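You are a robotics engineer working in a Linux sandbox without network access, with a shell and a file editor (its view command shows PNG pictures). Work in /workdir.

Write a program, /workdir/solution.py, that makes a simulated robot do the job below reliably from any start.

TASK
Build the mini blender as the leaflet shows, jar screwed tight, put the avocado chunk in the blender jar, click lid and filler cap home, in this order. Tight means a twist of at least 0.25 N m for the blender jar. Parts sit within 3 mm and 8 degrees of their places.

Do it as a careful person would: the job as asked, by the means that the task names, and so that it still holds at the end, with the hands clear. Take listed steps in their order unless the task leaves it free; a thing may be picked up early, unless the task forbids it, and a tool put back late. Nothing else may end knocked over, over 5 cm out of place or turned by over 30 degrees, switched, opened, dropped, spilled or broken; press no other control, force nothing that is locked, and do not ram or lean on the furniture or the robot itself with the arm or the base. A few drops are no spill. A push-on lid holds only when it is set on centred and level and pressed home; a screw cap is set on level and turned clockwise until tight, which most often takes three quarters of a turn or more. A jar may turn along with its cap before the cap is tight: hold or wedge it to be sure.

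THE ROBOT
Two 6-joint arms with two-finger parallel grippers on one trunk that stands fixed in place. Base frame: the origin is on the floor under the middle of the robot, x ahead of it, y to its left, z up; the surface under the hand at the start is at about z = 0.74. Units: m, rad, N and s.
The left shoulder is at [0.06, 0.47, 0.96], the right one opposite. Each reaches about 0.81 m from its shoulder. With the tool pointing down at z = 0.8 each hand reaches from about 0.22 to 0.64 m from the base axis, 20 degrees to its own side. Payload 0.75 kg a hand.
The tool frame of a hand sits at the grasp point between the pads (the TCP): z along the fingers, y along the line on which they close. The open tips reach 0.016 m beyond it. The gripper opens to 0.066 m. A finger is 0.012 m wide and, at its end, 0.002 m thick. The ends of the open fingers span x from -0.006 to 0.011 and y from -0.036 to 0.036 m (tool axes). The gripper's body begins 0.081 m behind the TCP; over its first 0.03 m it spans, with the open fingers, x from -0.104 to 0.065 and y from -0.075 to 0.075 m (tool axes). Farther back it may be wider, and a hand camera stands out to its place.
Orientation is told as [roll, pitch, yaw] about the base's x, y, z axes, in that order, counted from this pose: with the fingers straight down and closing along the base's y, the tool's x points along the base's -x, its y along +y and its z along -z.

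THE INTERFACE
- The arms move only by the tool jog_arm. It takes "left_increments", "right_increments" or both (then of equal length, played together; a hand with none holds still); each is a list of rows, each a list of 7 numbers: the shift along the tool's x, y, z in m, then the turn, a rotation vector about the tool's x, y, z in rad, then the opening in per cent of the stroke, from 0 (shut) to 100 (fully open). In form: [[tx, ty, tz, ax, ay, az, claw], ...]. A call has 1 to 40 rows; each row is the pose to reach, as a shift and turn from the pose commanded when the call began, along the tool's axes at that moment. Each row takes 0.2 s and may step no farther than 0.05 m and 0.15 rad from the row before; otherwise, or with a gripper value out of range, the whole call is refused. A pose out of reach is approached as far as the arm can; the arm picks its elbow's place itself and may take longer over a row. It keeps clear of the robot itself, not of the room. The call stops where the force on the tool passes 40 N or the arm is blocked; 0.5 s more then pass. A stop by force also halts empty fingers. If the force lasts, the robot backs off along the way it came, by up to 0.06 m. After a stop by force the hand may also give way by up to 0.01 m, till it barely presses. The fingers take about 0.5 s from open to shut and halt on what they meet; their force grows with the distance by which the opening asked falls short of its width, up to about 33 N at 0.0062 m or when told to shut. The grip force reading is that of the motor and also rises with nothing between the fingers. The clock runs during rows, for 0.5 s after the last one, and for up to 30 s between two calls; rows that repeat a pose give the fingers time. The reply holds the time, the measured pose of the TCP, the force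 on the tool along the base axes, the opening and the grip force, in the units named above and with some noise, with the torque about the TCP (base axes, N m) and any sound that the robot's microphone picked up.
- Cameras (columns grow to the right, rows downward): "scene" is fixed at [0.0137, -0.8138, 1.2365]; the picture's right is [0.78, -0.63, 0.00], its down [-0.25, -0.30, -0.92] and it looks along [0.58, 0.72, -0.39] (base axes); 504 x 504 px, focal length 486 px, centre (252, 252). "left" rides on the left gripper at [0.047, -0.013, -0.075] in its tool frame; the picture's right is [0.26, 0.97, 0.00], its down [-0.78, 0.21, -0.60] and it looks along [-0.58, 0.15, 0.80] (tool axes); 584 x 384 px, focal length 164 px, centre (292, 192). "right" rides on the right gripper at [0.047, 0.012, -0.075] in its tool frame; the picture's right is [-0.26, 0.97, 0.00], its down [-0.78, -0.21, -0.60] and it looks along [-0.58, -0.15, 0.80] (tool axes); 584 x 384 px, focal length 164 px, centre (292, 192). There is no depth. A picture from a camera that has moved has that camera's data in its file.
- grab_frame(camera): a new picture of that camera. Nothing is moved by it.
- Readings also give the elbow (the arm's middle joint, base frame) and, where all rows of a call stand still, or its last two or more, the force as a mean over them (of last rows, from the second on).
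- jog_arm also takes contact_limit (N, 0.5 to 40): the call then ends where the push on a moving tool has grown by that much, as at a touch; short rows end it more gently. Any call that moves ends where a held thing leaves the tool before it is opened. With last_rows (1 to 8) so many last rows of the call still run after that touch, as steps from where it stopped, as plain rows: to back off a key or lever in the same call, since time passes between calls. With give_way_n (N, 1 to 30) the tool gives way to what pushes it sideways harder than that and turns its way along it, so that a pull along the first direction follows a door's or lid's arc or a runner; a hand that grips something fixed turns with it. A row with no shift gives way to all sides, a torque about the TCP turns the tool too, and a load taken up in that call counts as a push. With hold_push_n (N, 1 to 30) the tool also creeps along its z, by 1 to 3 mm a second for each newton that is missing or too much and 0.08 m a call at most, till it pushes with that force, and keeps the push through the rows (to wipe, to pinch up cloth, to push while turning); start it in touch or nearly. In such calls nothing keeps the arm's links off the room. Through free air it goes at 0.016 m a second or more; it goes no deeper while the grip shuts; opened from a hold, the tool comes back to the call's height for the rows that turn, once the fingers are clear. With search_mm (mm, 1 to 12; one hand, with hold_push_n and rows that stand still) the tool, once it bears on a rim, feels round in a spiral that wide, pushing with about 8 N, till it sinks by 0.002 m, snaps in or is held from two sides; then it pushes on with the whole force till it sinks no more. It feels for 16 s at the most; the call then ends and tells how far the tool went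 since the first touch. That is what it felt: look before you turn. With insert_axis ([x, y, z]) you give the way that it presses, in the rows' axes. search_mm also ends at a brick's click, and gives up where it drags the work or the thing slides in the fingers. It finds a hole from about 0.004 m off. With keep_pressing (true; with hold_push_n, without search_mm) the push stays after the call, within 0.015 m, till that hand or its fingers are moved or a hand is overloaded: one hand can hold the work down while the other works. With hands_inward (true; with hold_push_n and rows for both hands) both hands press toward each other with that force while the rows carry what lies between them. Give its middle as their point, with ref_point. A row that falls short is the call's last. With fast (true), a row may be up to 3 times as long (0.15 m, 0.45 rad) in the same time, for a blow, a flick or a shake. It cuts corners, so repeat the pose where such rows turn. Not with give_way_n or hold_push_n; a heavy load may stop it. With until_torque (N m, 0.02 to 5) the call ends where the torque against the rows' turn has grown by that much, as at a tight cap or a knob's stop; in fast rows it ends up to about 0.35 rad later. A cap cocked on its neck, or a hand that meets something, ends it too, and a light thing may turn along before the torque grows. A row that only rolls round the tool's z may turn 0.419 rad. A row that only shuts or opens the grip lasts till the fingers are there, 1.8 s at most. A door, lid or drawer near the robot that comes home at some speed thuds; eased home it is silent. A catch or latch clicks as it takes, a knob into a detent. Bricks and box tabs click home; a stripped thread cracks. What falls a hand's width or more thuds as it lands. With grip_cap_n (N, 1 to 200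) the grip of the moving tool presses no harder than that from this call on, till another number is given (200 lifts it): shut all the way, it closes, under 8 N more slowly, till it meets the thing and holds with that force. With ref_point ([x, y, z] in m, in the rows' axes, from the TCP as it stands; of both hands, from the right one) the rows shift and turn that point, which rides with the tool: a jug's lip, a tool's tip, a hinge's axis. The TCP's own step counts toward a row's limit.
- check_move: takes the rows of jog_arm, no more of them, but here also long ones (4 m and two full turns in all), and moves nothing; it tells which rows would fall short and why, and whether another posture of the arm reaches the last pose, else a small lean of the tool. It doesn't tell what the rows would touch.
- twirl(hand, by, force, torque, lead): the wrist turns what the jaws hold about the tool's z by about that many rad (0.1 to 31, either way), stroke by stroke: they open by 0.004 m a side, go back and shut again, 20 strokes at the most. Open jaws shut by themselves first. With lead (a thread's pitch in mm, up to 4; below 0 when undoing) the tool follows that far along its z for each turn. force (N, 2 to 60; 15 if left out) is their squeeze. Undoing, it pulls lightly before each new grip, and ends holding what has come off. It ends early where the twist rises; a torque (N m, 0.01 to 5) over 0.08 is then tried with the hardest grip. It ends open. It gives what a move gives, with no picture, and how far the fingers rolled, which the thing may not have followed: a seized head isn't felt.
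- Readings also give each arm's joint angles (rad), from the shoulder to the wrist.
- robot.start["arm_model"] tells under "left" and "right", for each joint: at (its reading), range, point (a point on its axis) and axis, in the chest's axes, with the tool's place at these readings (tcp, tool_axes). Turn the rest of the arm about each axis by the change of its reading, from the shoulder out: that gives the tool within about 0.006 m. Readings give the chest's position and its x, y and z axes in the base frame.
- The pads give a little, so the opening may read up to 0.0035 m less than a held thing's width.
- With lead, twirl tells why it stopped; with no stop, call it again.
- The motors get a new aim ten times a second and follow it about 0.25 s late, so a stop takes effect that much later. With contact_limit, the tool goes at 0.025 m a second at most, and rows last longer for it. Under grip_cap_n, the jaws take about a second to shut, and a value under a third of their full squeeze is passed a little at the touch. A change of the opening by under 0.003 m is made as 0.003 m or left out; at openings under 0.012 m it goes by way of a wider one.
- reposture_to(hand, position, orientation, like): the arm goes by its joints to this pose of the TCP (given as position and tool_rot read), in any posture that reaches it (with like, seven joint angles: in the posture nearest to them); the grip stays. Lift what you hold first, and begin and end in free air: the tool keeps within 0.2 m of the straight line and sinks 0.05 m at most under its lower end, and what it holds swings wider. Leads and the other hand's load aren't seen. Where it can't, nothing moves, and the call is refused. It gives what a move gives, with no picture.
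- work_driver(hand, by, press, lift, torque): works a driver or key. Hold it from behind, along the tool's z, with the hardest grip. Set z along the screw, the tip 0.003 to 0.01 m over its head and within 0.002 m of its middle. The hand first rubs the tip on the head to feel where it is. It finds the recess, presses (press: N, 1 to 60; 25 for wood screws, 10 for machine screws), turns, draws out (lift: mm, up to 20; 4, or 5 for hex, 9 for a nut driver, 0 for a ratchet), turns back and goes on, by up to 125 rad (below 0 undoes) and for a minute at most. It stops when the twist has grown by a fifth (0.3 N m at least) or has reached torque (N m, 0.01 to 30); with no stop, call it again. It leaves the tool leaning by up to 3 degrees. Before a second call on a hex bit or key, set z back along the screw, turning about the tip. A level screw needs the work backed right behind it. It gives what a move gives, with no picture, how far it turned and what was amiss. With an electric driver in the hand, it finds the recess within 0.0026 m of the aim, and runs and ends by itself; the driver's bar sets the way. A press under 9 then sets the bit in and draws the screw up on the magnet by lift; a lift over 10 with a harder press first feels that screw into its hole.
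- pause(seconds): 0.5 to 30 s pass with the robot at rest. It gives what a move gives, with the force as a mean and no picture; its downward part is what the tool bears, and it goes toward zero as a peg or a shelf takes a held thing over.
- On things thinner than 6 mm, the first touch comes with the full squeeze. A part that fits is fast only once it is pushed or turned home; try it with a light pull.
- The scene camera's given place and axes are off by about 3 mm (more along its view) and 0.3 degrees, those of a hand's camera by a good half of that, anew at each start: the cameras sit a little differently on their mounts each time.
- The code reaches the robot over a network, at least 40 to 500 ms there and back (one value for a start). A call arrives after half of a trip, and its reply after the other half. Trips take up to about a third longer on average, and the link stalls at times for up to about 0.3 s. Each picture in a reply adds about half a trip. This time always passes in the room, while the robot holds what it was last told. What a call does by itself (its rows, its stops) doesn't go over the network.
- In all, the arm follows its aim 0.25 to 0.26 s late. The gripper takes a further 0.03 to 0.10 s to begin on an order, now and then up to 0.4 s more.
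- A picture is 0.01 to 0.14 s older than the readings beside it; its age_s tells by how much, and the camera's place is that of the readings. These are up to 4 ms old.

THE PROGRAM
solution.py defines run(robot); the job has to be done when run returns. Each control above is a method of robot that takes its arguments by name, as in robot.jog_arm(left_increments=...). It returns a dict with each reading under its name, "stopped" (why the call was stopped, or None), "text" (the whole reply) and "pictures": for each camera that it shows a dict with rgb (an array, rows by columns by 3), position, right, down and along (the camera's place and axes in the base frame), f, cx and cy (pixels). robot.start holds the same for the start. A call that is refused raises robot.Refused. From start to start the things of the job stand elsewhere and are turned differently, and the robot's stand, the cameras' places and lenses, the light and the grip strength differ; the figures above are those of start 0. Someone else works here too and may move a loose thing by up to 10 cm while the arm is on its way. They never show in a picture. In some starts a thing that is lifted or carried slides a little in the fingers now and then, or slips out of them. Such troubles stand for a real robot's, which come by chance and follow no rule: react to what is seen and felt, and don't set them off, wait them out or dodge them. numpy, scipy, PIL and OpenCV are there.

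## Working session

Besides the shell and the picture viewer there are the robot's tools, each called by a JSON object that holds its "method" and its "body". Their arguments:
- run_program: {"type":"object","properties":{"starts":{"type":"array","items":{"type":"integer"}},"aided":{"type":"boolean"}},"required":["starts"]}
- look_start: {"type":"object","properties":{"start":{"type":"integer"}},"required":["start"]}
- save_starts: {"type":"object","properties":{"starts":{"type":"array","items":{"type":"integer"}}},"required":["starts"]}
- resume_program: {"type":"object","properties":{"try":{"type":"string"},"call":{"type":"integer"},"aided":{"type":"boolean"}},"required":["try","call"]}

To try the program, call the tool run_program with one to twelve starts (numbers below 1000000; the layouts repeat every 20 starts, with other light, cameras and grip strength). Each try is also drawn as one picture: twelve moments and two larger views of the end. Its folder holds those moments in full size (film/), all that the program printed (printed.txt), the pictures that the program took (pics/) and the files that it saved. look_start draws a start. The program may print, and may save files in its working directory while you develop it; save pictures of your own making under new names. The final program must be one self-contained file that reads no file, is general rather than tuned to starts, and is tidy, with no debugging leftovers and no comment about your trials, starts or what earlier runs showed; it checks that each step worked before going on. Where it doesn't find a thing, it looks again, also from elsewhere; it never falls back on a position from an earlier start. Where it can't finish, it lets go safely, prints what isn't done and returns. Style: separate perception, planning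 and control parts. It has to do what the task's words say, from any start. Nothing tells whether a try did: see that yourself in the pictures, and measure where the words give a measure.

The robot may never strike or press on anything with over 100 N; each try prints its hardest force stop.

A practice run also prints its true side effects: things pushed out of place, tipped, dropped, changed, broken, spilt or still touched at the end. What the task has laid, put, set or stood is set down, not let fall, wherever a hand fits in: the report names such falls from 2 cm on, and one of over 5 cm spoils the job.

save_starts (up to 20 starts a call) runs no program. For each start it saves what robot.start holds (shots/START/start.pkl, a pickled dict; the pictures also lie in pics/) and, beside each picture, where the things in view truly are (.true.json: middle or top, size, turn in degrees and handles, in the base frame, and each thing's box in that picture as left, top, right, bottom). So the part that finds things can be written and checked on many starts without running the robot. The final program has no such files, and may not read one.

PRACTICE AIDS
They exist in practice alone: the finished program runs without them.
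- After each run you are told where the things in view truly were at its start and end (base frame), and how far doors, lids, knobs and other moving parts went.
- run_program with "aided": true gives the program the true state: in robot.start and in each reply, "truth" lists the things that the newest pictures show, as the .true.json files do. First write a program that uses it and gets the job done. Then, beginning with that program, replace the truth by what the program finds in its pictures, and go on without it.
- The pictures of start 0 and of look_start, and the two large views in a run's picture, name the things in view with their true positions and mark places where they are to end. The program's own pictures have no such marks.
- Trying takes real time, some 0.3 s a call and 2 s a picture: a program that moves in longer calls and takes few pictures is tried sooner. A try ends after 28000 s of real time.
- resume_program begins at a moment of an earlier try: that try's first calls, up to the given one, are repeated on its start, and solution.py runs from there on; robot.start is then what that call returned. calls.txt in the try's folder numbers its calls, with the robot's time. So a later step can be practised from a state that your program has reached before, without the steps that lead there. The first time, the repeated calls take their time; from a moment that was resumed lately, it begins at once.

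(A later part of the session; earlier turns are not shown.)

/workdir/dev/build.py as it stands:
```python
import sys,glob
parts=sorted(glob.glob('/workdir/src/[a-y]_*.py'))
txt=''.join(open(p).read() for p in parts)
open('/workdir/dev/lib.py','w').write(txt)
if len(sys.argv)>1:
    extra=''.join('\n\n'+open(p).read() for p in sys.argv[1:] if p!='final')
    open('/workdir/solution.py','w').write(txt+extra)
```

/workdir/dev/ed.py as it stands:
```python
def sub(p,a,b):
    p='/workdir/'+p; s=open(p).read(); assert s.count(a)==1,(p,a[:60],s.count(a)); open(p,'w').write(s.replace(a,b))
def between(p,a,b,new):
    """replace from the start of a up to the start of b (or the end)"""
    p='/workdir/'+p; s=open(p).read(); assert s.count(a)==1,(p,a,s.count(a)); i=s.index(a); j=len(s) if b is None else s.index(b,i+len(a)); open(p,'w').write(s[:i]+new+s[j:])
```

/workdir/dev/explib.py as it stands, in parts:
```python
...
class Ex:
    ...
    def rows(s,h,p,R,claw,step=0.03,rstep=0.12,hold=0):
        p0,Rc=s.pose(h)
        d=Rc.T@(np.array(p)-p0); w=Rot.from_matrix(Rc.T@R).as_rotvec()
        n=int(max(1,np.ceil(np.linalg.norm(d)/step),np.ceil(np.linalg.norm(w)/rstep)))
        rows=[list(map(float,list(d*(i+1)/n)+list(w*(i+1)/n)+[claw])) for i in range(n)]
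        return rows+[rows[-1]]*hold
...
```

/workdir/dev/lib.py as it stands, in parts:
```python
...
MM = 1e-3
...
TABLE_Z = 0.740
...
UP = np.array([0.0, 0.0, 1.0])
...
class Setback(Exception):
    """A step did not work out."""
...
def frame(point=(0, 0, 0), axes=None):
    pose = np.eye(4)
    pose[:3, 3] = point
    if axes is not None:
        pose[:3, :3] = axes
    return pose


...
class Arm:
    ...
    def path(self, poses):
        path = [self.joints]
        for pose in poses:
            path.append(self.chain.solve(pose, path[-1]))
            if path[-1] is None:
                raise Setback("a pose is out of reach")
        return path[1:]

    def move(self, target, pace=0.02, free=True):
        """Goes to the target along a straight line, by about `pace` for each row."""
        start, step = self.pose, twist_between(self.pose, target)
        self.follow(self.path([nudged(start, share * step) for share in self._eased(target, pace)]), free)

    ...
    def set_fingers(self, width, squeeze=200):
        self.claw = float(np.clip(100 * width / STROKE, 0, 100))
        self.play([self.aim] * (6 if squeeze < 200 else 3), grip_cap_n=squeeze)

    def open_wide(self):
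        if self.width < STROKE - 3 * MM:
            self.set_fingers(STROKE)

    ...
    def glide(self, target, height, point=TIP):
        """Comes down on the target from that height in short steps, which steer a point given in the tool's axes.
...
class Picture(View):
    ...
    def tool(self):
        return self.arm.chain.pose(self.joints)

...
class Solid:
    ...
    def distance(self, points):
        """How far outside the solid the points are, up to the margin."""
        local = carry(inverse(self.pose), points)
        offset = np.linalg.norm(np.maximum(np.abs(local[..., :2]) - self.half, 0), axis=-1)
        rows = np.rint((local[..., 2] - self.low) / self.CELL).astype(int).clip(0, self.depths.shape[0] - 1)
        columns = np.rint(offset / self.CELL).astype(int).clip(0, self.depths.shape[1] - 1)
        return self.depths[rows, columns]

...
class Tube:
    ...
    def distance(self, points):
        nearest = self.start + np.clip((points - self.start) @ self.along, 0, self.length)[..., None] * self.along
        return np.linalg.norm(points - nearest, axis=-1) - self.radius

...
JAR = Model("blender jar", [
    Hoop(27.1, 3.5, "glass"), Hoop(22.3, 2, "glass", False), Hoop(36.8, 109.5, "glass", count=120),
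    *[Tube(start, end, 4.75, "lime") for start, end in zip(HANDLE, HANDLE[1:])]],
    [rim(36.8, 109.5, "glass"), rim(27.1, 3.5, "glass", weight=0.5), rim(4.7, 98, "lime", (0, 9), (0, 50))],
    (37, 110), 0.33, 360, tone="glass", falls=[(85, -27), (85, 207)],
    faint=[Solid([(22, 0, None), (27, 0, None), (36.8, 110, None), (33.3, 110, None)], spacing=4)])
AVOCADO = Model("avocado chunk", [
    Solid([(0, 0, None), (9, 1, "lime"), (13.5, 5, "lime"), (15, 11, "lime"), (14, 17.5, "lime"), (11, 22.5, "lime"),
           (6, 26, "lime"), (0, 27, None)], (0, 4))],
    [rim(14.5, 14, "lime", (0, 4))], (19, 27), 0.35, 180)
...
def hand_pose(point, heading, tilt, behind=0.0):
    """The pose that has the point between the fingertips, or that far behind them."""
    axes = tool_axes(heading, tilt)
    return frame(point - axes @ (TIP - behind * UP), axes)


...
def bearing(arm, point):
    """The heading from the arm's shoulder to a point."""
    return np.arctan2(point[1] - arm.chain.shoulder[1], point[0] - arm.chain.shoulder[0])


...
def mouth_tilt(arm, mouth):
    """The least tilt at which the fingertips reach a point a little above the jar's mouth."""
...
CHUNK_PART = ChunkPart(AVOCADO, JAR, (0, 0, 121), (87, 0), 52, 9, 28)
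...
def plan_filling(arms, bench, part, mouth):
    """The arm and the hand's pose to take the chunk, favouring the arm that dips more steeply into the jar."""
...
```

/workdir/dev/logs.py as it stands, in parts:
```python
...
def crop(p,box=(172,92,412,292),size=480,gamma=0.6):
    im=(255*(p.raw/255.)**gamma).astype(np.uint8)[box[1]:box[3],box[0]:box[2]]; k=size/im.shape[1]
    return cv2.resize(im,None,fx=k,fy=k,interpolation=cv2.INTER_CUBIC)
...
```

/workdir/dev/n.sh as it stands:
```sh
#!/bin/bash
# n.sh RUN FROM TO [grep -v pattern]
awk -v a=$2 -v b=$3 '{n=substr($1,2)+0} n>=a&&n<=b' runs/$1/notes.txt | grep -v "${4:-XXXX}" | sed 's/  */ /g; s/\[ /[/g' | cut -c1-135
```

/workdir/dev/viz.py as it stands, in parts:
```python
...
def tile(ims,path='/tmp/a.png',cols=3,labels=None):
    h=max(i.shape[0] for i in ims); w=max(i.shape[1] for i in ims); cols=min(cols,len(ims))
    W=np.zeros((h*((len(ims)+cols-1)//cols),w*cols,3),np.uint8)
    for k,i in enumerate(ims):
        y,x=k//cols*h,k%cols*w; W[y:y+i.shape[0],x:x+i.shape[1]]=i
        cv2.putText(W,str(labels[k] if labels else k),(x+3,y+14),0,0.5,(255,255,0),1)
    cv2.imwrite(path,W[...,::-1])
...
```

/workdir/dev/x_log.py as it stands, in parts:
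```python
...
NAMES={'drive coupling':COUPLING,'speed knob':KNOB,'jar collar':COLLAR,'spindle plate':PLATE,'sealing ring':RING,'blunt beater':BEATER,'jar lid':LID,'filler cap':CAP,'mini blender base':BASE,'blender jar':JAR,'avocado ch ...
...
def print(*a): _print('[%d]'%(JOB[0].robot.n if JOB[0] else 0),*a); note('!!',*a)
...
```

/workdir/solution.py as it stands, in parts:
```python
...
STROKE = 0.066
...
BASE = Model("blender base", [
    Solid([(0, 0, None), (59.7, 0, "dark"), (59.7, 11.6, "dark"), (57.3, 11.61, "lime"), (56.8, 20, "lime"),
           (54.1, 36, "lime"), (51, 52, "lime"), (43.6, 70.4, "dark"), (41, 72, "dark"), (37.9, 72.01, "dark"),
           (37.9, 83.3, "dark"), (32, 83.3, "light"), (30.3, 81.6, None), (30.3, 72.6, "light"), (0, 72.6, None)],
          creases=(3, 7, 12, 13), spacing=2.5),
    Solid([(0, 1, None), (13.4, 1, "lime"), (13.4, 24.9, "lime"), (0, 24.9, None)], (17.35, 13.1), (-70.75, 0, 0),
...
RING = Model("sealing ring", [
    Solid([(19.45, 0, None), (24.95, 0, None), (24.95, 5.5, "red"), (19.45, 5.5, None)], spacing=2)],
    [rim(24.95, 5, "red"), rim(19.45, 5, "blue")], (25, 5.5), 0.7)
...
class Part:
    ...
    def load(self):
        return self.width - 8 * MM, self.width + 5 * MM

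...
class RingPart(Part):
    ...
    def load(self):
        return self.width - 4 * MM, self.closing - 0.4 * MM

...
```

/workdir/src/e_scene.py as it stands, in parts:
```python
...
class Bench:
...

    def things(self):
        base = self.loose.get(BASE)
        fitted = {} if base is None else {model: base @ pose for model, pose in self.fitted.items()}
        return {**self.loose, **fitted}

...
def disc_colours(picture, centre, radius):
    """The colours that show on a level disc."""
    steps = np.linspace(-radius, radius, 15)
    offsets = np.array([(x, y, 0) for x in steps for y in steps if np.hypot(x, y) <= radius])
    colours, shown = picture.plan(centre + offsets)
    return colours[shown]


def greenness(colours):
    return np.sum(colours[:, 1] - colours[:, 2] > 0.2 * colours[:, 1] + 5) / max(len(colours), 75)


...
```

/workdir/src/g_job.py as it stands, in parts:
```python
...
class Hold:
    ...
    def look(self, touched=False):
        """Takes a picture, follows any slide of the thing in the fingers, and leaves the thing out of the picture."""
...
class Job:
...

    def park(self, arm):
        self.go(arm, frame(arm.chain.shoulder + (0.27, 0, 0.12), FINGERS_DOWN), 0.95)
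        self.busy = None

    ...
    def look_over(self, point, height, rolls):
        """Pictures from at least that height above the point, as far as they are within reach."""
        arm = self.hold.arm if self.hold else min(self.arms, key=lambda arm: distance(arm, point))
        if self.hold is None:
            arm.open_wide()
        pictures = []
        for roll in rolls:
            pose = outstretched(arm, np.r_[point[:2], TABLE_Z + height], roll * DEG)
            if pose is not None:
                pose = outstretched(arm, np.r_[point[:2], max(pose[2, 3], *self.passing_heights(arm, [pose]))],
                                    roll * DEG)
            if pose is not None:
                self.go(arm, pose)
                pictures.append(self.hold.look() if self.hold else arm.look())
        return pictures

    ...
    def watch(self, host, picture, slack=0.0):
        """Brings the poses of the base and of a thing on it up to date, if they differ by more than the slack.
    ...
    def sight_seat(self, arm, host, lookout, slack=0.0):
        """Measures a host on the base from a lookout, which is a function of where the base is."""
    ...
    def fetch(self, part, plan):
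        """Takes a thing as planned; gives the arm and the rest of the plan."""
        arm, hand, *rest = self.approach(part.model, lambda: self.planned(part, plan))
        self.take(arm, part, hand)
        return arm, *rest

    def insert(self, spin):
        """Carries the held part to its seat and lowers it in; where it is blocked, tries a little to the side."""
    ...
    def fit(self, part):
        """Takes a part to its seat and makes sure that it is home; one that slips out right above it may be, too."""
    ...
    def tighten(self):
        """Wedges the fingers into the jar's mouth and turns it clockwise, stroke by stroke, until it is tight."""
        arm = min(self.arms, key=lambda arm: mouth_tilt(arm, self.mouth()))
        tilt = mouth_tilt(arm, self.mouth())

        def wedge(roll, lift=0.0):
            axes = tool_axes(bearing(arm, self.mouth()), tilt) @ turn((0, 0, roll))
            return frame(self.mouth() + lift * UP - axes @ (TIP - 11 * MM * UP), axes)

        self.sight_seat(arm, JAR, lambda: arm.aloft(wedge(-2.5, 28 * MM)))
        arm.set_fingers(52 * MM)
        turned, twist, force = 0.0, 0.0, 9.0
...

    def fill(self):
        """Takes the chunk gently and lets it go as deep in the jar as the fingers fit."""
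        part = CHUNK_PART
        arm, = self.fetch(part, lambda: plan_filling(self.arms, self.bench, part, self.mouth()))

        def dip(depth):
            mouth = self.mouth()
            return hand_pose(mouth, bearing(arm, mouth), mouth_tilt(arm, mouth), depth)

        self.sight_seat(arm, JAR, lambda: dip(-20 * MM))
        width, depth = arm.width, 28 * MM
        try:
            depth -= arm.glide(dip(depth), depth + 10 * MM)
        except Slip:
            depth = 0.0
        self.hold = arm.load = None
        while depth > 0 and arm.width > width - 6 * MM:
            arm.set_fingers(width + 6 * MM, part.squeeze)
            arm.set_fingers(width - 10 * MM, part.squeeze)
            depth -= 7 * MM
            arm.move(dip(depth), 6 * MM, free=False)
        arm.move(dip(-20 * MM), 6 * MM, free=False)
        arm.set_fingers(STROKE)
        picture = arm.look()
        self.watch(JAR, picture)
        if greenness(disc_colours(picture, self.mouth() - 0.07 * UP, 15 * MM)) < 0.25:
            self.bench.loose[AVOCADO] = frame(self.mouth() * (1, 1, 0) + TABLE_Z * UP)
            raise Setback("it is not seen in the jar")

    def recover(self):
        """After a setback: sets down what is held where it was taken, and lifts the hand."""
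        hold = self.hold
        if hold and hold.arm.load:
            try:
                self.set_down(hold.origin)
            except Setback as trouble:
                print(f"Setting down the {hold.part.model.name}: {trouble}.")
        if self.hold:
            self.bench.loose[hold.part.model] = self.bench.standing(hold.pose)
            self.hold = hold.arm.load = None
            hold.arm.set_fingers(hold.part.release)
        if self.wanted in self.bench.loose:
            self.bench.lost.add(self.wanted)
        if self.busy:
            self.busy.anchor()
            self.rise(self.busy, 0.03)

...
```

```bash
cd /workdir && cat > /tmp/e.py <<'EOF'
import sys; sys.path.insert(0,'/workdir/dev')
from ed import *
between('src/g_job.py','    def fill(self):','    def recover(self):','''    def dip(self, arm, depth):
        """The hand's pose with the fingertips that deep in the jar's mouth."""
        mouth = self.mouth()
        return hand_pose(mouth, bearing(arm, mouth), mouth_tilt(arm, mouth), depth)

    def is_filled(self, arm):
        """Tells from above the jar whether the chunk lies in it."""
        arm.open_wide()
        picture = arm.look()
        self.watch(JAR, picture)
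        return greenness(disc_colours(picture, self.mouth() - 0.07 * UP, 15 * MM)) > 0.25

    def fill(self):
        """Takes the chunk gently and lets it go as deep in the jar as the fingers fit."""
        bench, part = self.bench, CHUNK_PART
        if AVOCADO in bench.lost:
            arm = self.nearest_arm(self.mouth())
            arm.open_wide()
            self.sight_seat(arm, JAR, lambda: self.dip(arm, -20 * MM))
            if self.is_filled(arm):
                bench.forget(AVOCADO)
                return
        arm, = self.fetch(part, lambda: plan_filling(self.arms, bench, part, self.mouth()))
        self.sight_seat(arm, JAR, lambda: self.dip(arm, -20 * MM))
        width, depth = arm.width, 28 * MM
        try:
            depth -= arm.glide(self.dip(arm, depth), depth + 10 * MM)
        except Slip:
            depth = 0.0
        self.hold = arm.load = None
        while depth > 0 and arm.width > width - 6 * MM:
            arm.set_fingers(width + 6 * MM, part.squeeze)
            arm.set_fingers(width - 10 * MM, part.squeeze)
            depth -= 7 * MM
            arm.move(self.dip(arm, depth), 6 * MM, free=False)
        arm.move(self.dip(arm, -20 * MM), 6 * MM, free=False)
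        if not self.is_filled(arm):
            bench.loose[AVOCADO] = frame(self.mouth() * (1, 1, 0) + TABLE_Z * UP)
            raise Setback("it is not seen in the jar")

''')
sub('src/g_job.py','''        arm = self.hold.arm if self.hold else min(self.arms, key=lambda arm: distance(arm, point))
''','''        arm = self.hold.arm if self.hold else self.nearest_arm(point)
''')
sub('src/g_job.py','''    def park(self, arm):''','''    def nearest_arm(self, point):
        return min(self.arms, key=lambda arm: distance(arm, point))

    def park(self, arm):''')
sub('src/g_job.py','''        arm = min(self.arms, key=lambda arm: mouth_tilt(arm, self.mouth()))
''','''        arm = self.nearest_arm(self.mouth())
''')
sub('src/e_scene.py','''    def things(self):''','''    def forget(self, model):
        self.loose.pop(model, None)
        self.lost.discard(model)

    def things(self):''')
EOF
python3 /tmp/e.py; cat > dev/r.py <<'EOF'
RESUME=('044_start62',461)
EOF
python3 dev/build.py dev/x_log.py dev/r.py
```

```text
(no output)
```

{"method": "resume_program", "body": {"try": "044_start62", "call": 461, "aided": true}}

```text
start 62: the program ran to its end; ended at 893 s after 142 calls; force stops 0; side effects: none; picture: runs/046_start62/film.png
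truly, at the start (base frame, m): jar collar middle [0.4, 0.097, 0.762], turned -30.0 degrees; spindle plate middle [0.495, 0.202, 0.758], turned -70.0 degrees; sealing ring middle [0.487, 0.095, 0.748], turned -90.0 degrees; drive coupling middle [0.32, 0.087, 0.751], turned -90.0 degrees; speed knob middle [0.357, 0.296, 0.748], turned 0.0 degrees; blunt beater middle [0.378, 0.223, 0.753], turned -179.0 degrees; blender jar middle [0.457, -0.323, 0.799], turned -96.0 degrees; avocado chunk middle [0.332, -0.224, 0.757], turned 109.0 degrees; blender jar top [0.455, -0.338, 0.759], turned 84.0 degrees; jar lid middle [0.36, -0.334, 0.755], turned -96.0 degrees; filler cap middle [0.28, -0.336, 0.754], turned -96.0 degrees; pink drying tray middle [0.385, -0.286, 0.746], turned -96.0 degrees; mini blender base middle [0.445, -0.078, 0.782], turned -90.0 degrees; blue drying tray middle [0.405, 0.147, 0.747], turned -90.0 degrees
truly, at the end (base frame, m): jar collar middle [0.362, -0.036, 0.829], turned -93.0 degrees; spindle plate middle [0.362, -0.036, 0.84], turned -106.0 degrees; sealing ring middle [0.362, -0.035, 0.835], turned -109.0 degrees; drive coupling middle [0.362, -0.036, 0.819], turned -93.0 degrees; speed knob middle [0.283, -0.033, 0.774], turned -93.0 degrees; blunt beater middle [0.362, -0.036, 0.853], turned 162.0 degrees; blender jar middle [0.376, -0.031, 0.893], turned -160.0 degrees; avocado chunk middle [0.358, -0.025, 0.872], turned 38.0 degrees; blender jar top [0.362, -0.036, 0.853], turned 20.0 degrees; jar lid middle [0.362, -0.036, 0.953], turned -67.0 degrees; filler cap middle [0.362, -0.036, 0.968], turned -68.0 degrees; pink drying tray middle [0.385, -0.285, 0.746], turned -96.0 degrees; hair towel middle [0.602, -0.561, 0.761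], its own corners [[0.678, -0.485, 0.743], [0.61, -0.542, 0.743], [0.463, -0.507, 0.778], [0.566, -0.684, 0.746]], 28% lying open
[482] Put the avocado chunk in: it slipped out of the fingers.
[603] The job is done.
```

```bash
cd /workdir && for f in $(grep -l "slipped" runs/0[23]*/printed.txt); do d=$(dirname $f); n=$(grep -m1 slipped $f | tr -d '[' | cut -d']' -f1); echo "== $d: $(grep -m1 slipped $f)"; [ -f $d/notes.txt ] && dev/n.sh $(basename $d) $((n-14)) $((n+8)) "cand\|sift\|plan\|FIND\|!!\|====" | grep "glide\|MOVED\|stack\|stopped" | cut -c1-110 | tail -4; done
```

```text
== runs/024_start0: [175] Fit the jar collar: it slipped out of the fingers.
[161] stack #31 speed knob 0.80 0.96 [0. -0.4 0. ] on [-78.6 -0.1 26.4] err [-0.8 0.6 2.1] -1 tilt 2/0
[174] stopped: stopped in row 9 (left hand): the held thing left the tool; the commanded pose is now the measu
== runs/027_start1: [473] Fit the blender jar: it slipped out of the fingers.
[472] stack #71 jar collar 0.52 0.23 [-0.1 0.1 -0.2] on [0.4 -0.9 72. ] err [5.2 -4.9 1.4] 2 tilt 0/0
[474] MOVED blender jar [0.357, 0.003, 0.922] -> [0.355, 0.004, 0.898] yaw -70.0 -68.0 tilt 0
== runs/027_start6: [203] Fit the spindle plate: it slipped out of the fingers.
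[191] stack #36 jar collar 0.69 0.56 [-0.3 -0. -0.1] on [0.1 -1. 72.6] err [0.4 0.3 1.2] -3 tilt 4/0
[202] stopped: stopped in row 5 (left hand): the held thing left the tool; the commanded pose is now the measu
== runs/028_start18: [193] Fit the jar collar: it slipped out of the fingers.
[192] stopped: stopped in row 10 (left hand): the held thing left the tool; the commanded pose is now the meas
== runs/028_start2: [258] Fit the sealing ring: it slipped out of the fingers.
[246] stack #48 jar collar 0.64 0.42 [0.2 0.1 -0. ] on [0.2 -0.7 72. ] err [0.4 -0.5 1.1] -1 tilt 0/0
[248] stack #49 jar collar 0.66 0.47 [-0.2 0.1 0.2] on [0.2 -0.7 72. ] err [0.2 -0.3 1.2] -2 tilt 0/0
== runs/028_start7: [487] Fit the blender jar: it slipped out of the fingers.
[485] stack #89 jar collar 0.44 0.24 [0.1 0.1 0.2] on [-0.5 0.2 72. ] err [-43.1 51.2 2.9] 3 tilt 1/33
[486] stopped: stopped in row 3 (right hand): the held thing left the tool; the commanded pose is now the meas
== runs/033_start28: [138] Fit the speed knob: it slipped out of the fingers.
[139] MOVED jar collar [0.289, -0.216, 0.831] -> [0.286, -0.181, 0.77] yaw -29.0 -17.0 tilt 3
[139] MOVED spindle plate [0.39, -0.096, 0.817] -> [0.384, -0.064, 0.766] yaw -71.0 -65.0 tilt 3
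[139] MOVED sealing ring [0.391, -0.188, 0.813] -> [0.4, -0.158, 0.759] yaw -91.0 -76.0 tilt 3
[139] MOVED speed knob [0.33, -0.005, 0.803] -> [0.327, 0.038, 0.748] yaw -81.0 -55.0 tilt 0
== runs/034_start15: [486] Put the avocado chunk in: it slipped out of the fingers.
[482] glide [-1.4 -1. -0.5] F0 w51.8
[485] stopped: stopped in row 6 (right hand): the held thing left the tool; the commanded pose is now the meas
== runs/039_start14: [795] Fit the jar collar: it slipped out of the fingers.
[790] glide [-0.5 0.6 -0.2] F1 w65.9
[794] stopped: stopped in row 4 (left hand): the held thing left the tool; the commanded pose is now the measu
```

```bash
cd /workdir && cat > dev/x_drop.py <<'EOF'
DROP_P=0.4
def _drops(j):
    rng=np.random.default_rng(int(np.asarray(j.robot.start['pictures']['scene']['rgb']).sum())%100003+1)
    plan={m:int(rng.integers(5,50)) for m in NAMES.values() if rng.random()<DROP_P}; rows={}
    raw=j.robot._r
    class Rb:
        Refused=raw.Refused; start=raw.start
        def __getattr__(s,k): return getattr(raw,k)
        def jog_arm(s,**kw):
            h=j.hold
            if h and h.arm.load and h.part.model in plan:
                m=h.part.model; key=h.arm.side+'_increments'; inc=kw.get(key,[]); k=plan[m]-rows.get(m,0); rows[m]=rows.get(m,0)+len(inc)
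                if k<len(inc):
                    del plan[m]; k=max(k,0); claw=float(np.clip(100*(h.part.release if m is RING else h.part.load[1]+6*MM)/STROKE,0,100))
                    tail=(inc[k:k+3]+[inc[-1]]*3)[:3] if len(inc)-k<3 else inc[k:k+3]
                    kw[key]=inc[:k]+[r[:6]+[claw] for r in tail]; rep=raw.jog_arm(**kw); rep['stopped']='INJECTED'
                    p=np.array(rep[h.arm.side+'_position']); print('DROP',m.name,'row',rows[m]-len(inc)+k,'z %.0f'%(1000*(p[2]-TABLE_Z)),'from base %.0f'%(1000*np.linalg.norm(p[:2]-j.bench.loose[BASE][:2,3])))
                    h.arm.load=(0,0); return rep
            return raw.jog_arm(**kw)
    j.robot._r=Rb()
HOOKS.append(_drops)
EOF
python3 dev/build.py dev/x_log.py dev/x_drop.py; python3 -c "import ast;ast.parse(open('solution.py').read())"
```

```text
(no output)
```

{"method": "run_program", "body": {"starts": [71,72,73,74,75,76], "aided": true}}

```text
start 71: the program ran to its end; ended at 2920 s after 1243 calls; force stops 0; side effects: mb lid on the floor; picture: runs/047_start71/film.png
truly, at the start (base frame, m): jar collar middle [0.45, 0.147, 0.762], turned -30.0 degrees; spindle plate middle [0.545, 0.252, 0.758], turned -70.0 degrees; sealing ring middle [0.537, 0.145, 0.748], turned -90.0 degrees; drive coupling middle [0.37, 0.137, 0.751], turned -90.0 degrees; speed knob middle [0.522, 0.347, 0.748], turned 164.0 degrees; blunt beater middle [0.384, 0.244, 0.752], turned -79.0 degrees; blender jar middle [0.485, -0.288, 0.799], turned -91.0 degrees; avocado chunk middle [0.351, -0.2, 0.757], turned 114.0 degrees; blender jar top [0.485, -0.303, 0.759], turned 89.0 degrees; jar lid middle [0.39, -0.307, 0.755], turned -91.0 degrees; filler cap middle [0.309,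 -0.316, 0.754], turned -91.0 degrees; pink drying tray middle [0.41, -0.257, 0.746], turned -91.0 degrees; blue drying tray middle [0.455, 0.197, 0.747], turned -90.0 degrees; mini blender base middle [0.495, -0.028, 0.782], turned -90.0 degrees
truly, at the end (base frame, m): jar collar middle [0.365, -0.014, 0.829], turned -91.0 degrees; sealing ring middle [0.365, -0.015, 0.835], turned -128.0 degrees; speed knob middle [0.286, -0.014, 0.774], turned -89.0 degrees; blunt beater middle [0.364, -0.015, 0.853], turned -59.0 degrees; blender jar middle [0.38, -0.013, 0.893], turned -173.0 degrees; avocado chunk middle [0.378, -0.012, 0.871], turned 96.0 degrees; blender jar top [0.365, -0.014, 0.853], turned 7.0 degrees; filler cap middle [0.31, -0.316, 0.754], turned -91.0 degrees; pink drying tray middle [0.41, -0.257, 0.746], turned -91.0 degrees
[92] DROP drive coupling row 37 z 100 from base 5
[128] DROP speed knob row 43 z 112 from base 53
[129] Fit the speed knob: it slipped out of the fingers.
[380] DROP spindle plate row 28 z 148 from base 39
[381] Fit the spindle plate: it slipped out of the fingers.
[496] DROP beater row 18 z 75 from base 103
[497] Fit the beater: it slipped out of the fingers.
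[764] DROP jar lid row 41 z 258 from base 66
[765] Fit the jar lid: it slipped out of the fingers.
[895] Fit the jar lid: the jar lid is not to be found.
[1008] Fit the jar lid: the jar lid is not to be found.
[1123] Fit the jar lid: the jar lid is not to be found.
[1239] Fit the jar lid: the jar lid is not to be found.
[1243] Not done: Fit the jar lid; Fit the filler cap.

start 72: the program ran to its end; ended at 5266 s after 1691 calls; force stops 0; side effects: none; picture: runs/047_start72/film.png
truly, at the start (base frame, m): jar collar middle [0.4, 0.097, 0.762], turned -30.0 degrees; spindle plate middle [0.495, 0.202, 0.758], turned -70.0 degrees; sealing ring middle [0.487, 0.095, 0.748], turned -90.0 degrees; drive coupling middle [0.32, 0.087, 0.751], turned -90.0 degrees; speed knob middle [0.291, 0.164, 0.752], turned 153.0 degrees; blunt beater middle [0.387, 0.298, 0.748], turned 79.0 degrees; blender jar middle [0.468, -0.306, 0.799], turned -83.0 degrees; avocado chunk middle [0.324, -0.238, 0.757], turned 122.0 degrees; blender jar top [0.47, -0.321, 0.759], turned 97.0 degrees; jar lid middle [0.376, -0.338, 0.755], turned -83.0 degrees; filler cap middle [0.298, -0.358, 0.754], turned -83.0 degrees; mini blender base middle [0.445, -0.078, 0.782], turned -90.0 degrees; blue drying tray middle [0.405, 0.147, 0.747], turned -90.0 degrees; pink drying tray middle [0.39, -0.286, 0.746], turned -83.0 degrees; yellow t-shirt middle [0.621, 0.183, 0.771], its own corners (two of the hem, then the upper outer ends) [[0.701, 0.187, 0.741], [0.629, 0.179, 0.741], [0.573, 0.281, 0.741], [0.677, 0.106, 0.741]], the middle of its top edge [0.538, 0.206, 0.746], 21% lying open
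truly, at the end (base frame, m): jar collar middle [0.4, 0.097, 0.762], turned -30.0 degrees; sealing ring middle [0.487, 0.095, 0.748], turned -90.0 degrees; drive coupling middle [0.32, 0.087, 0.751], turned -90.0 degrees; speed knob middle [0.291, 0.164, 0.752], turned 153.0 degrees; blunt beater middle [0.387, 0.298, 0.748], turned 79.0 degrees; blender jar middle [0.452, -0.204, 0.784], turned -83.0 degrees; avocado chunk middle [0.324, -0.238, 0.757], turned 122.0 degrees; blender jar top [0.457, -0.245, 0.773], turned 97.0 degrees; jar lid middle [0.376, -0.338, 0.755], turned -83.0 degrees; filler cap middle [0.298, -0.358, 0.754], turned -83.0 degrees; pink drying tray middle [0.39, -0.286, 0.746], turned -83.0 degrees; hair towel middle [0.602, -0.561, 0.761], its own corners [[0.678, -0.485, 0.743], [0.61, -0.542, 0.743], [0.463, -0.507, 0.778], [0.566, -0.684, 0.746]], 28% lying open
[343] Look over the table: the blender jar is not to be found.
[704] Look over the table: the blender jar is not to be found.
[1022] Look over the table: the blender jar is not to be found.
[1369] Look over the table: the blender jar is not to be found.
[1687] Look over the table: the blender jar is not to be found.
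[1691] Not done: Look over the table; Fit the drive coupling; Fit the speed knob; Fit the jar collar; Fit the spindle plate; Fit the sealing ring; Fit the beater; Fit the blender jar; Screw the jar tight; Put the avocado chunk in; Fit the jar lid; Fit the filler cap.

start 73: the program ran to its end; ended at 1260 s after 769 calls; force stops 0; side effects: none; picture: runs/047_start73/film.png
truly, at the start (base frame, m): jar collar middle [0.45, 0.247, 0.762], turned -30.0 degrees; spindle plate middle [0.545, 0.352, 0.758], turned -70.0 degrees; sealing ring middle [0.537, 0.245, 0.748], turned -90.0 degrees; drive coupling middle [0.37, 0.237, 0.751], turned -90.0 degrees; speed knob middle [0.293, 0.324, 0.748], turned -156.0 degrees; blunt beater middle [0.39, 0.448, 0.748], turned -53.0 degrees; blender jar middle [0.521, -0.18, 0.799], turned -86.0 degrees; avocado chunk middle [0.381, -0.102, 0.757], turned 119.0 degrees; blender jar top [0.522, -0.194, 0.759], turned 94.0 degrees; jar lid middle [0.427, -0.206, 0.755], turned -86.0 degrees; filler cap middle [0.348, -0.221, 0.754], turned -86.0 degrees; pink drying tray middle [0.444, -0.154, 0.746], turned -86.0 degrees; mini blender base middle [0.495, 0.072, 0.782], turned -90.0 degrees; blue drying tray middle [0.455, 0.297, 0.747], turned -90.0 degrees
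truly, at the end (base frame, m): jar collar middle [0.363, 0.028, 0.829], turned -90.0 degrees; spindle plate middle [0.363, 0.027, 0.84], turned -117.0 degrees; sealing ring middle [0.364, 0.027, 0.835], turned -109.0 degrees; speed knob middle [0.284, 0.026, 0.774], turned -88.0 degrees; blunt beater middle [0.364, 0.027, 0.854], turned -99.0 degrees; blender jar middle [0.375, 0.018, 0.893], turned 143.0 degrees; avocado chunk middle [0.371, 0.036, 0.871], turned 128.0 degrees; blender jar top [0.363, 0.028, 0.853], turned -37.0 degrees; jar lid middle [0.363, 0.028, 0.953], turned -56.0 degrees; filler cap middle [0.363, 0.028, 0.968], turned -41.0 degrees; blue drying tray middle [0.457, 0.298, 0.747], turned -90.0 degrees; brush cushion middle [0.533, -0.647, 0.746], turned -5.0 degrees
[90] DROP drive coupling row 21 z 120 from base 80
[91] Fit the drive coupling: it slipped out of the fingers.
[179] DROP speed knob row 43 z 77 from base 76
[223] DROP jar collar row 34 z 125 from base 9
[248] DROP spindle plate row 27 z 145 from base 118
[249] Fit the spindle plate: it slipped out of the fingers.
[436] DROP sealing ring row 42 z 127 from base 9
[640] DROP avocado chunk row 38 z 251 from base 5
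[641] Put the avocado chunk in: it slipped out of the fingers.
[769] The job is done.

start 74: the program ran to its end; ended at 3682 s after 1296 calls; force stops 0; side effects: none; picture: runs/047_start74/film.png
truly, at the start (base frame, m): jar collar middle [0.45, 0.247, 0.762], turned -30.0 degrees; spindle plate middle [0.545, 0.352, 0.758], turned -70.0 degrees; sealing ring middle [0.537, 0.245, 0.748], turned -90.0 degrees; drive coupling middle [0.37, 0.237, 0.751], turned -90.0 degrees; speed knob middle [0.47, 0.342, 0.753], turned -171.0 degrees; blunt beater middle [0.351, 0.444, 0.748], turned -51.0 degrees; blender jar middle [0.529, -0.16, 0.799], turned -89.0 degrees; avocado chunk middle [0.393, -0.075, 0.757], turned 116.0 degrees; blender jar top [0.529, -0.175, 0.759], turned 91.0 degrees; jar lid middle [0.434, -0.181, 0.755], turned -89.0 degrees; filler cap middle [0.354, -0.192, 0.754], turned -89.0 degrees; pink drying tray middle [0.453, -0.131, 0.746], turned -89.0 degrees; mini blender base middle [0.495, 0.072, 0.782], turned -90.0 degrees; blue drying tray middle [0.455, 0.297, 0.747], turned -90.0 degrees
truly, at the end (base frame, m): jar collar middle [0.369, 0.058, 0.829], turned -90.0 degrees; spindle plate middle [0.515, 0.25, 0.763], turned -84.0 degrees; sealing ring middle [0.537, 0.245, 0.748], turned -90.0 degrees; speed knob middle [0.29, 0.057, 0.774], turned -88.0 degrees; blunt beater middle [0.351, 0.444, 0.748], turned -51.0 degrees; blender jar middle [0.529, -0.16, 0.799], turned -89.0 degrees; avocado chunk middle [0.393, -0.075, 0.757], turned 116.0 degrees; blender jar top [0.529, -0.175, 0.759], turned 91.0 degrees; jar lid middle [0.434, -0.181, 0.755], turned -89.0 degrees; filler cap middle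 [0.354, -0.192, 0.754], turned -89.0 degrees; blue drying tray middle [0.455, 0.297, 0.747], turned -90.0 degrees; brush cushion middle [0.533, -0.647, 0.746], turned -5.0 degrees
[140] DROP speed knob row 27 z 115 from base 112
[141] Fit the speed knob: it slipped out of the fingers.
[267] DROP spindle plate row 15 z 74 from base 149
[268] Fit the spindle plate: it slipped out of the fingers.
[511] Fit the spindle plate: the spindle plate is not to be found.
[768] Fit the spindle plate: the spindle plate is not to be found.
[1028] Fit the spindle plate: the spindle plate is not to be found.
[1291] Fit the spindle plate: the spindle plate is not to be found.
[1296] Not done: Fit the spindle plate; Fit the sealing ring; Fit the beater; Fit the blender jar; Screw the jar tight; Put the avocado chunk in; Fit the jar lid; Fit the filler cap.

start 75: the program ran to its end; ended at 1656 s after 656 calls; force stops 0; side effects: none; picture: runs/047_start75/film.png
truly, at the start (base frame, m): jar collar middle [0.45, 0.147, 0.762], turned -30.0 degrees; spindle plate middle [0.545, 0.252, 0.758], turned -70.0 degrees; sealing ring middle [0.537, 0.145, 0.748], turned -90.0 degrees; drive coupling middle [0.37, 0.137, 0.751], turned -90.0 degrees; speed knob middle [0.342, 0.35, 0.748], turned -87.0 degrees; blunt beater middle [0.297, 0.265, 0.748], turned 175.0 degrees; blender jar middle [0.515, -0.261, 0.799], turned -90.0 degrees; avocado chunk middle [0.38, -0.175, 0.757], turned 115.0 degrees; blender jar top [0.515, -0.276, 0.759], turned 90.0 degrees; jar lid middle [0.42, -0.281, 0.755], turned -90.0 degrees; filler cap middle [0.34, -0.291, 0.754], turned -90.0 degrees; blue drying tray middle [0.455, 0.197, 0.747], turned -90.0 degrees; mini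 blender base middle [0.495, -0.028, 0.782], turned -90.0 degrees; pink drying tray middle [0.44, -0.231, 0.746], turned -90.0 degrees; yellow t-shirt middle [0.671, 0.233, 0.772], its own corners (two of the hem, then the upper outer ends) [[0.751, 0.237, 0.741], [0.679, 0.229, 0.741], [0.623, 0.331, 0.741], [0.727, 0.156, 0.741]], the middle of its top edge [0.588, 0.256, 0.746], 21% lying open
truly, at the end (base frame, m): jar collar middle [0.366, -0.016, 0.829], turned -90.0 degrees; spindle plate middle [0.454, 0.06, 0.756], turned -90.0 degrees; sealing ring middle [0.537, 0.145, 0.748], turned -90.0 degrees; speed knob middle [0.288, -0.016, 0.774], turned -90.0 degrees; blunt beater middle [0.297, 0.265, 0.748], turned 175.0 degrees; blender jar middle [0.504, -0.21, 0.799], turned -89.0 degrees; avocado chunk middle [0.38, -0.175, 0.757], turned 115.0 degrees; blender jar top [0.504, -0.225, 0.759], turned 91.0 degrees; jar lid middle [0.42, -0.281, 0.755], turned -90.0 degrees; filler cap middle [0.34, -0.291, 0.754], turned -90.0 degrees; pink drying tray middle [0.44, -0.231, 0.746], turned -90.0 degrees
[195] DROP jar collar row 14 z 91 from base 121
[196] Fit the jar collar: it slipped out of the fingers.
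[276] DROP spindle plate row 19 z 76 from base 113
[277] Fit the spindle plate: it slipped out of the fingers.
[373] Fit the spindle plate: the spindle plate is not where it seems to be.
[466] Fit the spindle plate: the spindle plate is not where it seems to be.
[561] Fit the spindle plate: the spindle plate is not where it seems to be.
[652] Fit the spindle plate: the spindle plate is not where it seems to be.
[656] Not done: Fit the spindle plate; Fit the sealing ring; Fit the beater; Fit the blender jar; Screw the jar tight; Put the avocado chunk in; Fit the jar lid; Fit the filler cap.

start 76: the program ran to its end; ended at 1704 s after 858 calls; force stops 0; side effects: none; picture: runs/047_start76/film.png
truly, at the start (base frame, m): jar collar middle [0.45, 0.247, 0.762], turned -30.0 degrees; spindle plate middle [0.545, 0.352, 0.758], turned -70.0 degrees; sealing ring middle [0.537, 0.245, 0.748], turned -90.0 degrees; drive coupling middle [0.37, 0.237, 0.751], turned -90.0 degrees; speed knob middle [0.374, 0.329, 0.752], turned -29.0 degrees; blunt beater middle [0.318, 0.426, 0.748], turned 175.0 degrees; blender jar middle [0.506, -0.171, 0.799], turned -92.0 degrees; avocado chunk middle [0.374, -0.08, 0.757], turned 113.0 degrees; blender jar top [0.505, -0.186, 0.759], turned 88.0 degrees; jar lid middle [0.41, -0.188, 0.755], turned -92.0 degrees; filler cap middle [0.33, -0.195, 0.754], turned -92.0 degrees; pink drying tray middle [0.432, -0.138, 0.746], turned -92.0 degrees; mini blender base middle [0.495, 0.072, 0.782], turned -90.0 degrees; blue drying tray middle [0.455, 0.297, 0.747], turned -90.0 degrees
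truly, at the end (base frame, m): jar collar middle [0.362, 0.048, 0.829], turned -91.0 degrees; spindle plate middle [0.362, 0.049, 0.84], turned -104.0 degrees; sealing ring middle [0.362, 0.049, 0.835], turned -36.0 degrees; speed knob middle [0.284, 0.048, 0.774], turned -91.0 degrees; blunt beater middle [0.362, 0.049, 0.853], turned 175.0 degrees; blender jar middle [0.368, 0.034, 0.893], turned 111.0 degrees; avocado chunk middle [0.376, 0.052, 0.871], turned 97.0 degrees; blender jar top [0.362, 0.048, 0.853], turned -69.0 degrees; jar lid middle [0.362, 0.048, 0.953], turned -64.0 degrees; filler cap middle [0.362, 0.048, 0.968], turned -8.0 degrees; blue drying tray middle [0.456, 0.297, 0.747], turned -89.0 degrees; brush cushion middle [0.533, -0.647, 0.746], turned -5.0 degrees
[140] DROP speed knob row 23 z 112 from base 127
[141] Fit the speed knob: it slipped out of the fingers.
[331] DROP jar collar row 36 z 123 from base 3
[389] Fit the sealing ring: the fingers did not take it cleanly.
[421] DROP sealing ring row 18 z 119 from base 119
[422] Fit the sealing ring: it slipped out of the fingers.
[690] DROP avocado chunk row 15 z 246 from base 128
[691] Put the avocado chunk in: it slipped out of the fingers.
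[837] DROP filler cap row 44 z 265 from base 6
[858] The job is done.
```

```bash
cd /workdir; dev/n.sh 047_start72 0 110 | cut -c1-150 | head -44; python3 - <<'EOF'
import sys; sys.path.insert(0,'/workdir/dev')
from logs import *
L,pics=load('047_start72')
for p in pics[:19]: t=p.truth['blender jar']; print(p.index,p.n,p.arm.side[0],1000*p.tool[:3,3],t['centre'],t['tilt'])
tile([crop(pics[i],(92,42,492,342),500) for i in (1,9,10,12,16,19)],cols=3,labels=[str(i) for i in (1,9,10,12,16,19)])
EOF
```

```text
[0] ===== Look over the table t=0
[23] MOVED blender jar [0.468, -0.306, 0.799] -> [0.456, -0.239, 0.8] yaw -83.0 -83.0 tilt 8
[24] MOVED blender jar [0.456, -0.239, 0.8] -> [0.456, -0.233, 0.8] yaw -83.0 -83.0 tilt 14
[25] MOVED blender jar [0.456, -0.233, 0.8] -> [0.452, -0.204, 0.784] yaw -83.0 -83.0 tilt 55
[39] cal 0.13
[39] cal 0.81
[39] cal 0.90
[39] cand #12 blender base 0.78 0.10 0.10 err [1.8 0.5 -0.3] 0 tilt 0/0
[39] cand #15 blender jar 0.12 0.10 0.07 err [-51.2 80.6] tilt 0/55
[39] cand #15 jar lid 0.92 0.16 0.13 err [4.1 -0.2 0.5] tilt 0/0
[39] cand #15 filler cap 0.95 0.39 err [4. -1. -0.4] tilt 0/0
[39] cand #15 avocado chunk 0.66 err [2.2 -1. -1.2] -10 tilt 0/0
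[39] cand #8 jar collar 0.78 0.44 0.40 err [0.4 -0.1 -0.6] 1 tilt 0/0
[39] cand #8 sealing ring 0.99 0.54 0.15 err [0.5 0.7 -0. ] tilt 0/0
[39] cand #8 drive coupling 0.97 0.37 0.20 err [0.4 -0.9 0.9] tilt 0/0
[39] cand #8 spindle plate 0.96 0.31 err [-0.1 0.6 0.1] tilt 0/0
[39] cand #8 speed knob 0.90 0.51 0.44 err [-0.2 -1. 0.9] 1 tilt 0/0
[39] cand #8 beater 0.58 0.45 0.33 err [-1. -0.3 0.3] 0 tilt 0/0
[39] FIND blender jar
[49] cand #18 jar lid 0.93 0.12 0.12 err [4. -0.2 0.7] tilt 0/0
[49] cand #18 filler cap 0.99 0.24 0.18 err [4.2 -1. -0.1] tilt 0/0
[49] cand #18 avocado chunk 0.69 0.19 err [2.8 -0.8 -0.6] -12 tilt 0/0
[49] cand #18 blender jar 0.11 0.10 0.07 err [-9.3 25.8] tilt 0/55
[49] sift #18 blender jar L74/0.32 L83/0.22 L74/0.27 err [8.7 9.1] tilt 74/55
[57] cand #21 blender jar 0.09 err [13.4 -0.2] tilt 0/55
[57] sift #21 blender jar L72/0.20 L89/0.18 L73/0.19 L73/0.19 err [2.9 11. ] tilt 72/55
[67] cand #24 blender jar 
[67] sift #24 blender jar 
[77] cand #27 jar lid 0.91 0.16 0.13 err [4. -0.3 -0. ] tilt 0/0
[77] cand #27 filler cap 0.10 0.10 0.04 err [162.8 166.2 -0. ] tilt 0/0
[77] cand #27 avocado chunk 0.14 0.10 err [118.4 47.1 -0. ] -14 tilt 0/0
[77] cand #27 blender jar 0.13 0.12 0.08 err [3.8 2.4] tilt 0/55
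[77] sift #27 blender jar L79/0.25 L81/0.21 err [-0.8 17.4] tilt 79/55
[86] cand #30 blender jar 0.10 err [-1.4 36.9] tilt 0/55
[86] sift #30 blender jar L78/0.21 L79/0.20 L76/0.20 L76/0.18 err [0.8 14.9] tilt 78/55
[96] cand #33 jar lid 0.92 0.12 0.10 err [3.7 -0. 0.5] tilt 0/0
[96] cand #33 filler cap 0.97 0.09 0.09 err [4.2 -0.6 -0.4] tilt 0/0
[96] cand #33 avocado chunk 0.70 0.27 0.04 err [2.2 -1. -0.5] -10 tilt 0/0
[96] cand #33 blender jar 0.09 0.08 0.08 err [-128.5 53.6] tilt 0/55
[96] sift #33 blender jar L88/0.28 L86/0.19 L92/0.21 err [-228.4 -35.7] tilt 88/55
[105] cand #36 blender jar 0.09 err [-226.6 -21.9] tilt 0/55
[105] sift #36 blender jar 
0 2 l [ 350.4   28.2 1001.6] [0.468, -0.306, 0.799] 0
1 4 r [ 328.  -324.9 1076. ] [0.468, -0.306, 0.799] 0
2 7 l [444.2 123.7 931.4] [0.468, -0.306, 0.799] 0
3 9 l [473.4 173.  900.4] [0.468, -0.306, 0.799] 0
4 11 l [382.9  22.9 939.8] [0.468, -0.306, 0.799] 0
5 13 l [323.2 123.4 900.1] [0.468, -0.306, 0.799] 0
6 16 l [474.3 123.5 899.5] [0.468, -0.306, 0.799] 0
7 18 l [304.  153.2 939.5] [0.468, -0.306, 0.799] 0
8 20 l [354.  204.2 900.2] [0.468, -0.306, 0.799] 0
9 24 r [ 430.2 -297.6  929.4] [0.456, -0.233, 0.8] 14
10 26 r [ 459.1 -345.8  900.4] [0.452, -0.204, 0.784] 55
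11 28 r [ 369.3 -196.4  939.6] [0.452, -0.204, 0.784] 55
12 30 r [ 309.8 -296.   901. ] [0.452, -0.204, 0.784] 55
13 33 r [ 459.7 -297.3  900.2] [0.452, -0.204, 0.784] 55
14 35 r [ 288.6 -325.4  940. ] [0.452, -0.204, 0.784] 55
15 37 r [ 339.7 -375.8  900.2] [0.452, -0.204, 0.784] 55
16 42 r [ 395.9 -283.6  898.6] [0.452, -0.204, 0.784] 55
17 45 r [ 396.1 -283.5  898.4] [0.452, -0.204, 0.784] 55
18 49 r [ 396. -283.  898.] [0.452, -0.204, 0.784] 55
```

View /tmp/a.png

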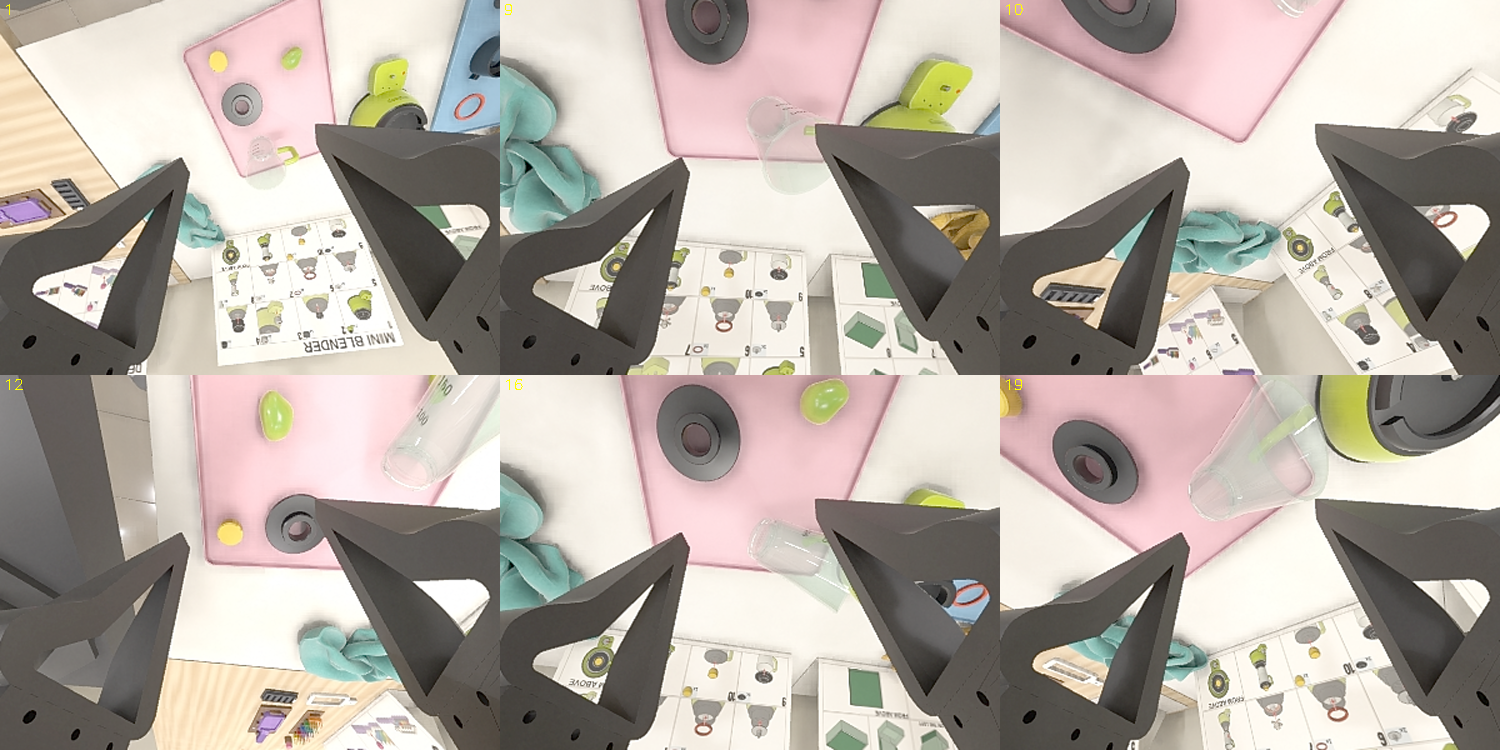

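```bash
cd /workdir && dev/n.sh 047_start74 262 330 "cand #[0-9]* [^s]\|sealing\|speed" | cut -c1-150 | head -14; dev/n.sh 047_start75 275 373 "cand #[0-9]* [^s]\|sealing\|speed" | cut -c1-150 | head -24; python3 - <<'EOF'
import sys; sys.path.insert(0,'/workdir/dev')
from logs import *
ims=[];lab=[]
for s,n in (('047_start74',268),('047_start75',277)):
    L,pics=load(s); ps=[p for p in pics if p.n>n][:9]
    for p in ps[0:9:3]: ims.append(crop(p,(142,62,442,302),500)); lab.append('%s %d'%(s[-2:],p.index))
    print(ps[0].truth['spindle plate'])
tile(ims,cols=3,labels=lab)
EOF
```

```text
[262] glide [-0.7 -0.5 -0.1] F1 w32.0
[267] !! DROP spindle plate row 15 z 74 from base 149
[267] stopped: INJECTED
[268] !! Fit the spindle plate: it slipped out of the fingers.
[271] FIND spindle plate
[280] cand #45 spindle plate 0.28 0.25 err [47.1 -47.8 -5.3] tilt 0/0
[280] sift #45 spindle plate L137/0.37 L134/0.36 err [-178.9 -56.3 15.8] tilt 137/0
[289] cand #48 spindle plate 0.28 0.14 err [-170.6 -43.4 -5.4] tilt 0/0
[289] sift #48 spindle plate 
[297] cand #51 spindle plate 0.28 0.26 0.18 err [48. -47.3 -5.4] tilt 0/0
[297] sift #51 spindle plate L141/0.35 L139/0.30 err [61.2 -41.5 16.6] tilt 141/0
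[304] cand #54 spindle plate 0.52 0.33 0.32 err [127.2 7.4 -10. ] tilt 0/0
[304] sift #54 spindle plate L0/0.52 L137/0.48 L137/0.39 L138/0.37 err [128.1 7.3 -9.9] tilt 0/0
[310] cand #57 spindle plate 0.35 0.26 0.24 err [132.3 22.1 -10. ] tilt 0/0
[276] !! DROP spindle plate row 19 z 76 from base 113
[276] stopped: INJECTED
[277] !! Fit the spindle plate: it slipped out of the fingers.
[280] FIND spindle plate
[292] cand #45 spindle plate 0.64 0.28 0.21 err [0.1 2.4 -3.1] tilt 0/16
[292] sift #45 spindle plate L0/0.64 L137/0.40 L139/0.38 L136/0.30 err [0.1 2.4 -3.1] tilt 0/16
[300] cand #48 spindle plate 0.68 0.19 err [0.2 1.9 -2.7] tilt 0/16
[300] sift #48 spindle plate L0/0.68 L0/0.68 L139/0.30 err [0.2 2. -2.8] tilt 0/16
[300] plan left tilt 3 roll -40 room 12 [30.]
[303] see #49 spindle plate 0.45 [0.2 -2.2 0.3] err [0.4 -0.2 -2.5] tilt 0/16
[303] FIND spindle plate
[314] cand #52 spindle plate 0.67 0.31 0.27 err [0.3 2.5 -3.1] tilt 0/16
[314] sift #52 spindle plate L0/0.68 L140/0.37 L142/0.36 err [0.3 2.5 -3.1] tilt 0/16
[324] cand #55 spindle plate 0.67 0.22 0.16 err [0.3 1.8 -2.6] tilt 0/16
[324] sift #55 spindle plate L0/0.68 L0/0.67 L146/0.31 err [0.3 1.9 -2.3] tilt 0/16
[324] plan left tilt 3 roll -40 room 12 [30.]
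[327] see #56 spindle plate 0.53 [0. -1.9 0.1] err [0.4 0. -2.2] tilt 0/16
[327] FIND spindle plate
[338] cand #59 spindle plate 0.62 0.30 0.26 err [0.1 2.5 -3. ] tilt 0/16
[338] sift #59 spindle plate L0/0.62 L136/0.43 L142/0.36 err [0.1 2.5 -3. ] tilt 0/16
[347] cand #62 spindle plate 0.70 0.20 0.20 err [0.3 2. -2.7] tilt 0/16
[347] sift #62 spindle plate L0/0.70 L0/0.71 L147/0.32 err [0.3 2. -2.6] tilt 0/16
[347] plan left tilt 3 roll -40 room 12 [30.]
[350] see #63 spindle plate 0.44 [-0. -2.2 0.2] err [0.3 -0.2 -2.4] tilt 0/16
{'name': 'spindle plate', 'centre': [0.515, 0.25, 0.763], 'size': [0.05, 0.05, 0.026], 'yaw': -84.0, 'tilt': 0, 'foot_top_z': [0.75, 0.776]}
{'name': 'spindle plate', 'centre': [0.454, 0.06, 0.756], 'size': [0.05, 0.05, 0.026], 'yaw': -90.0, 'tilt': 16, 'foot_top_z': [0.736, 0.775]}
```

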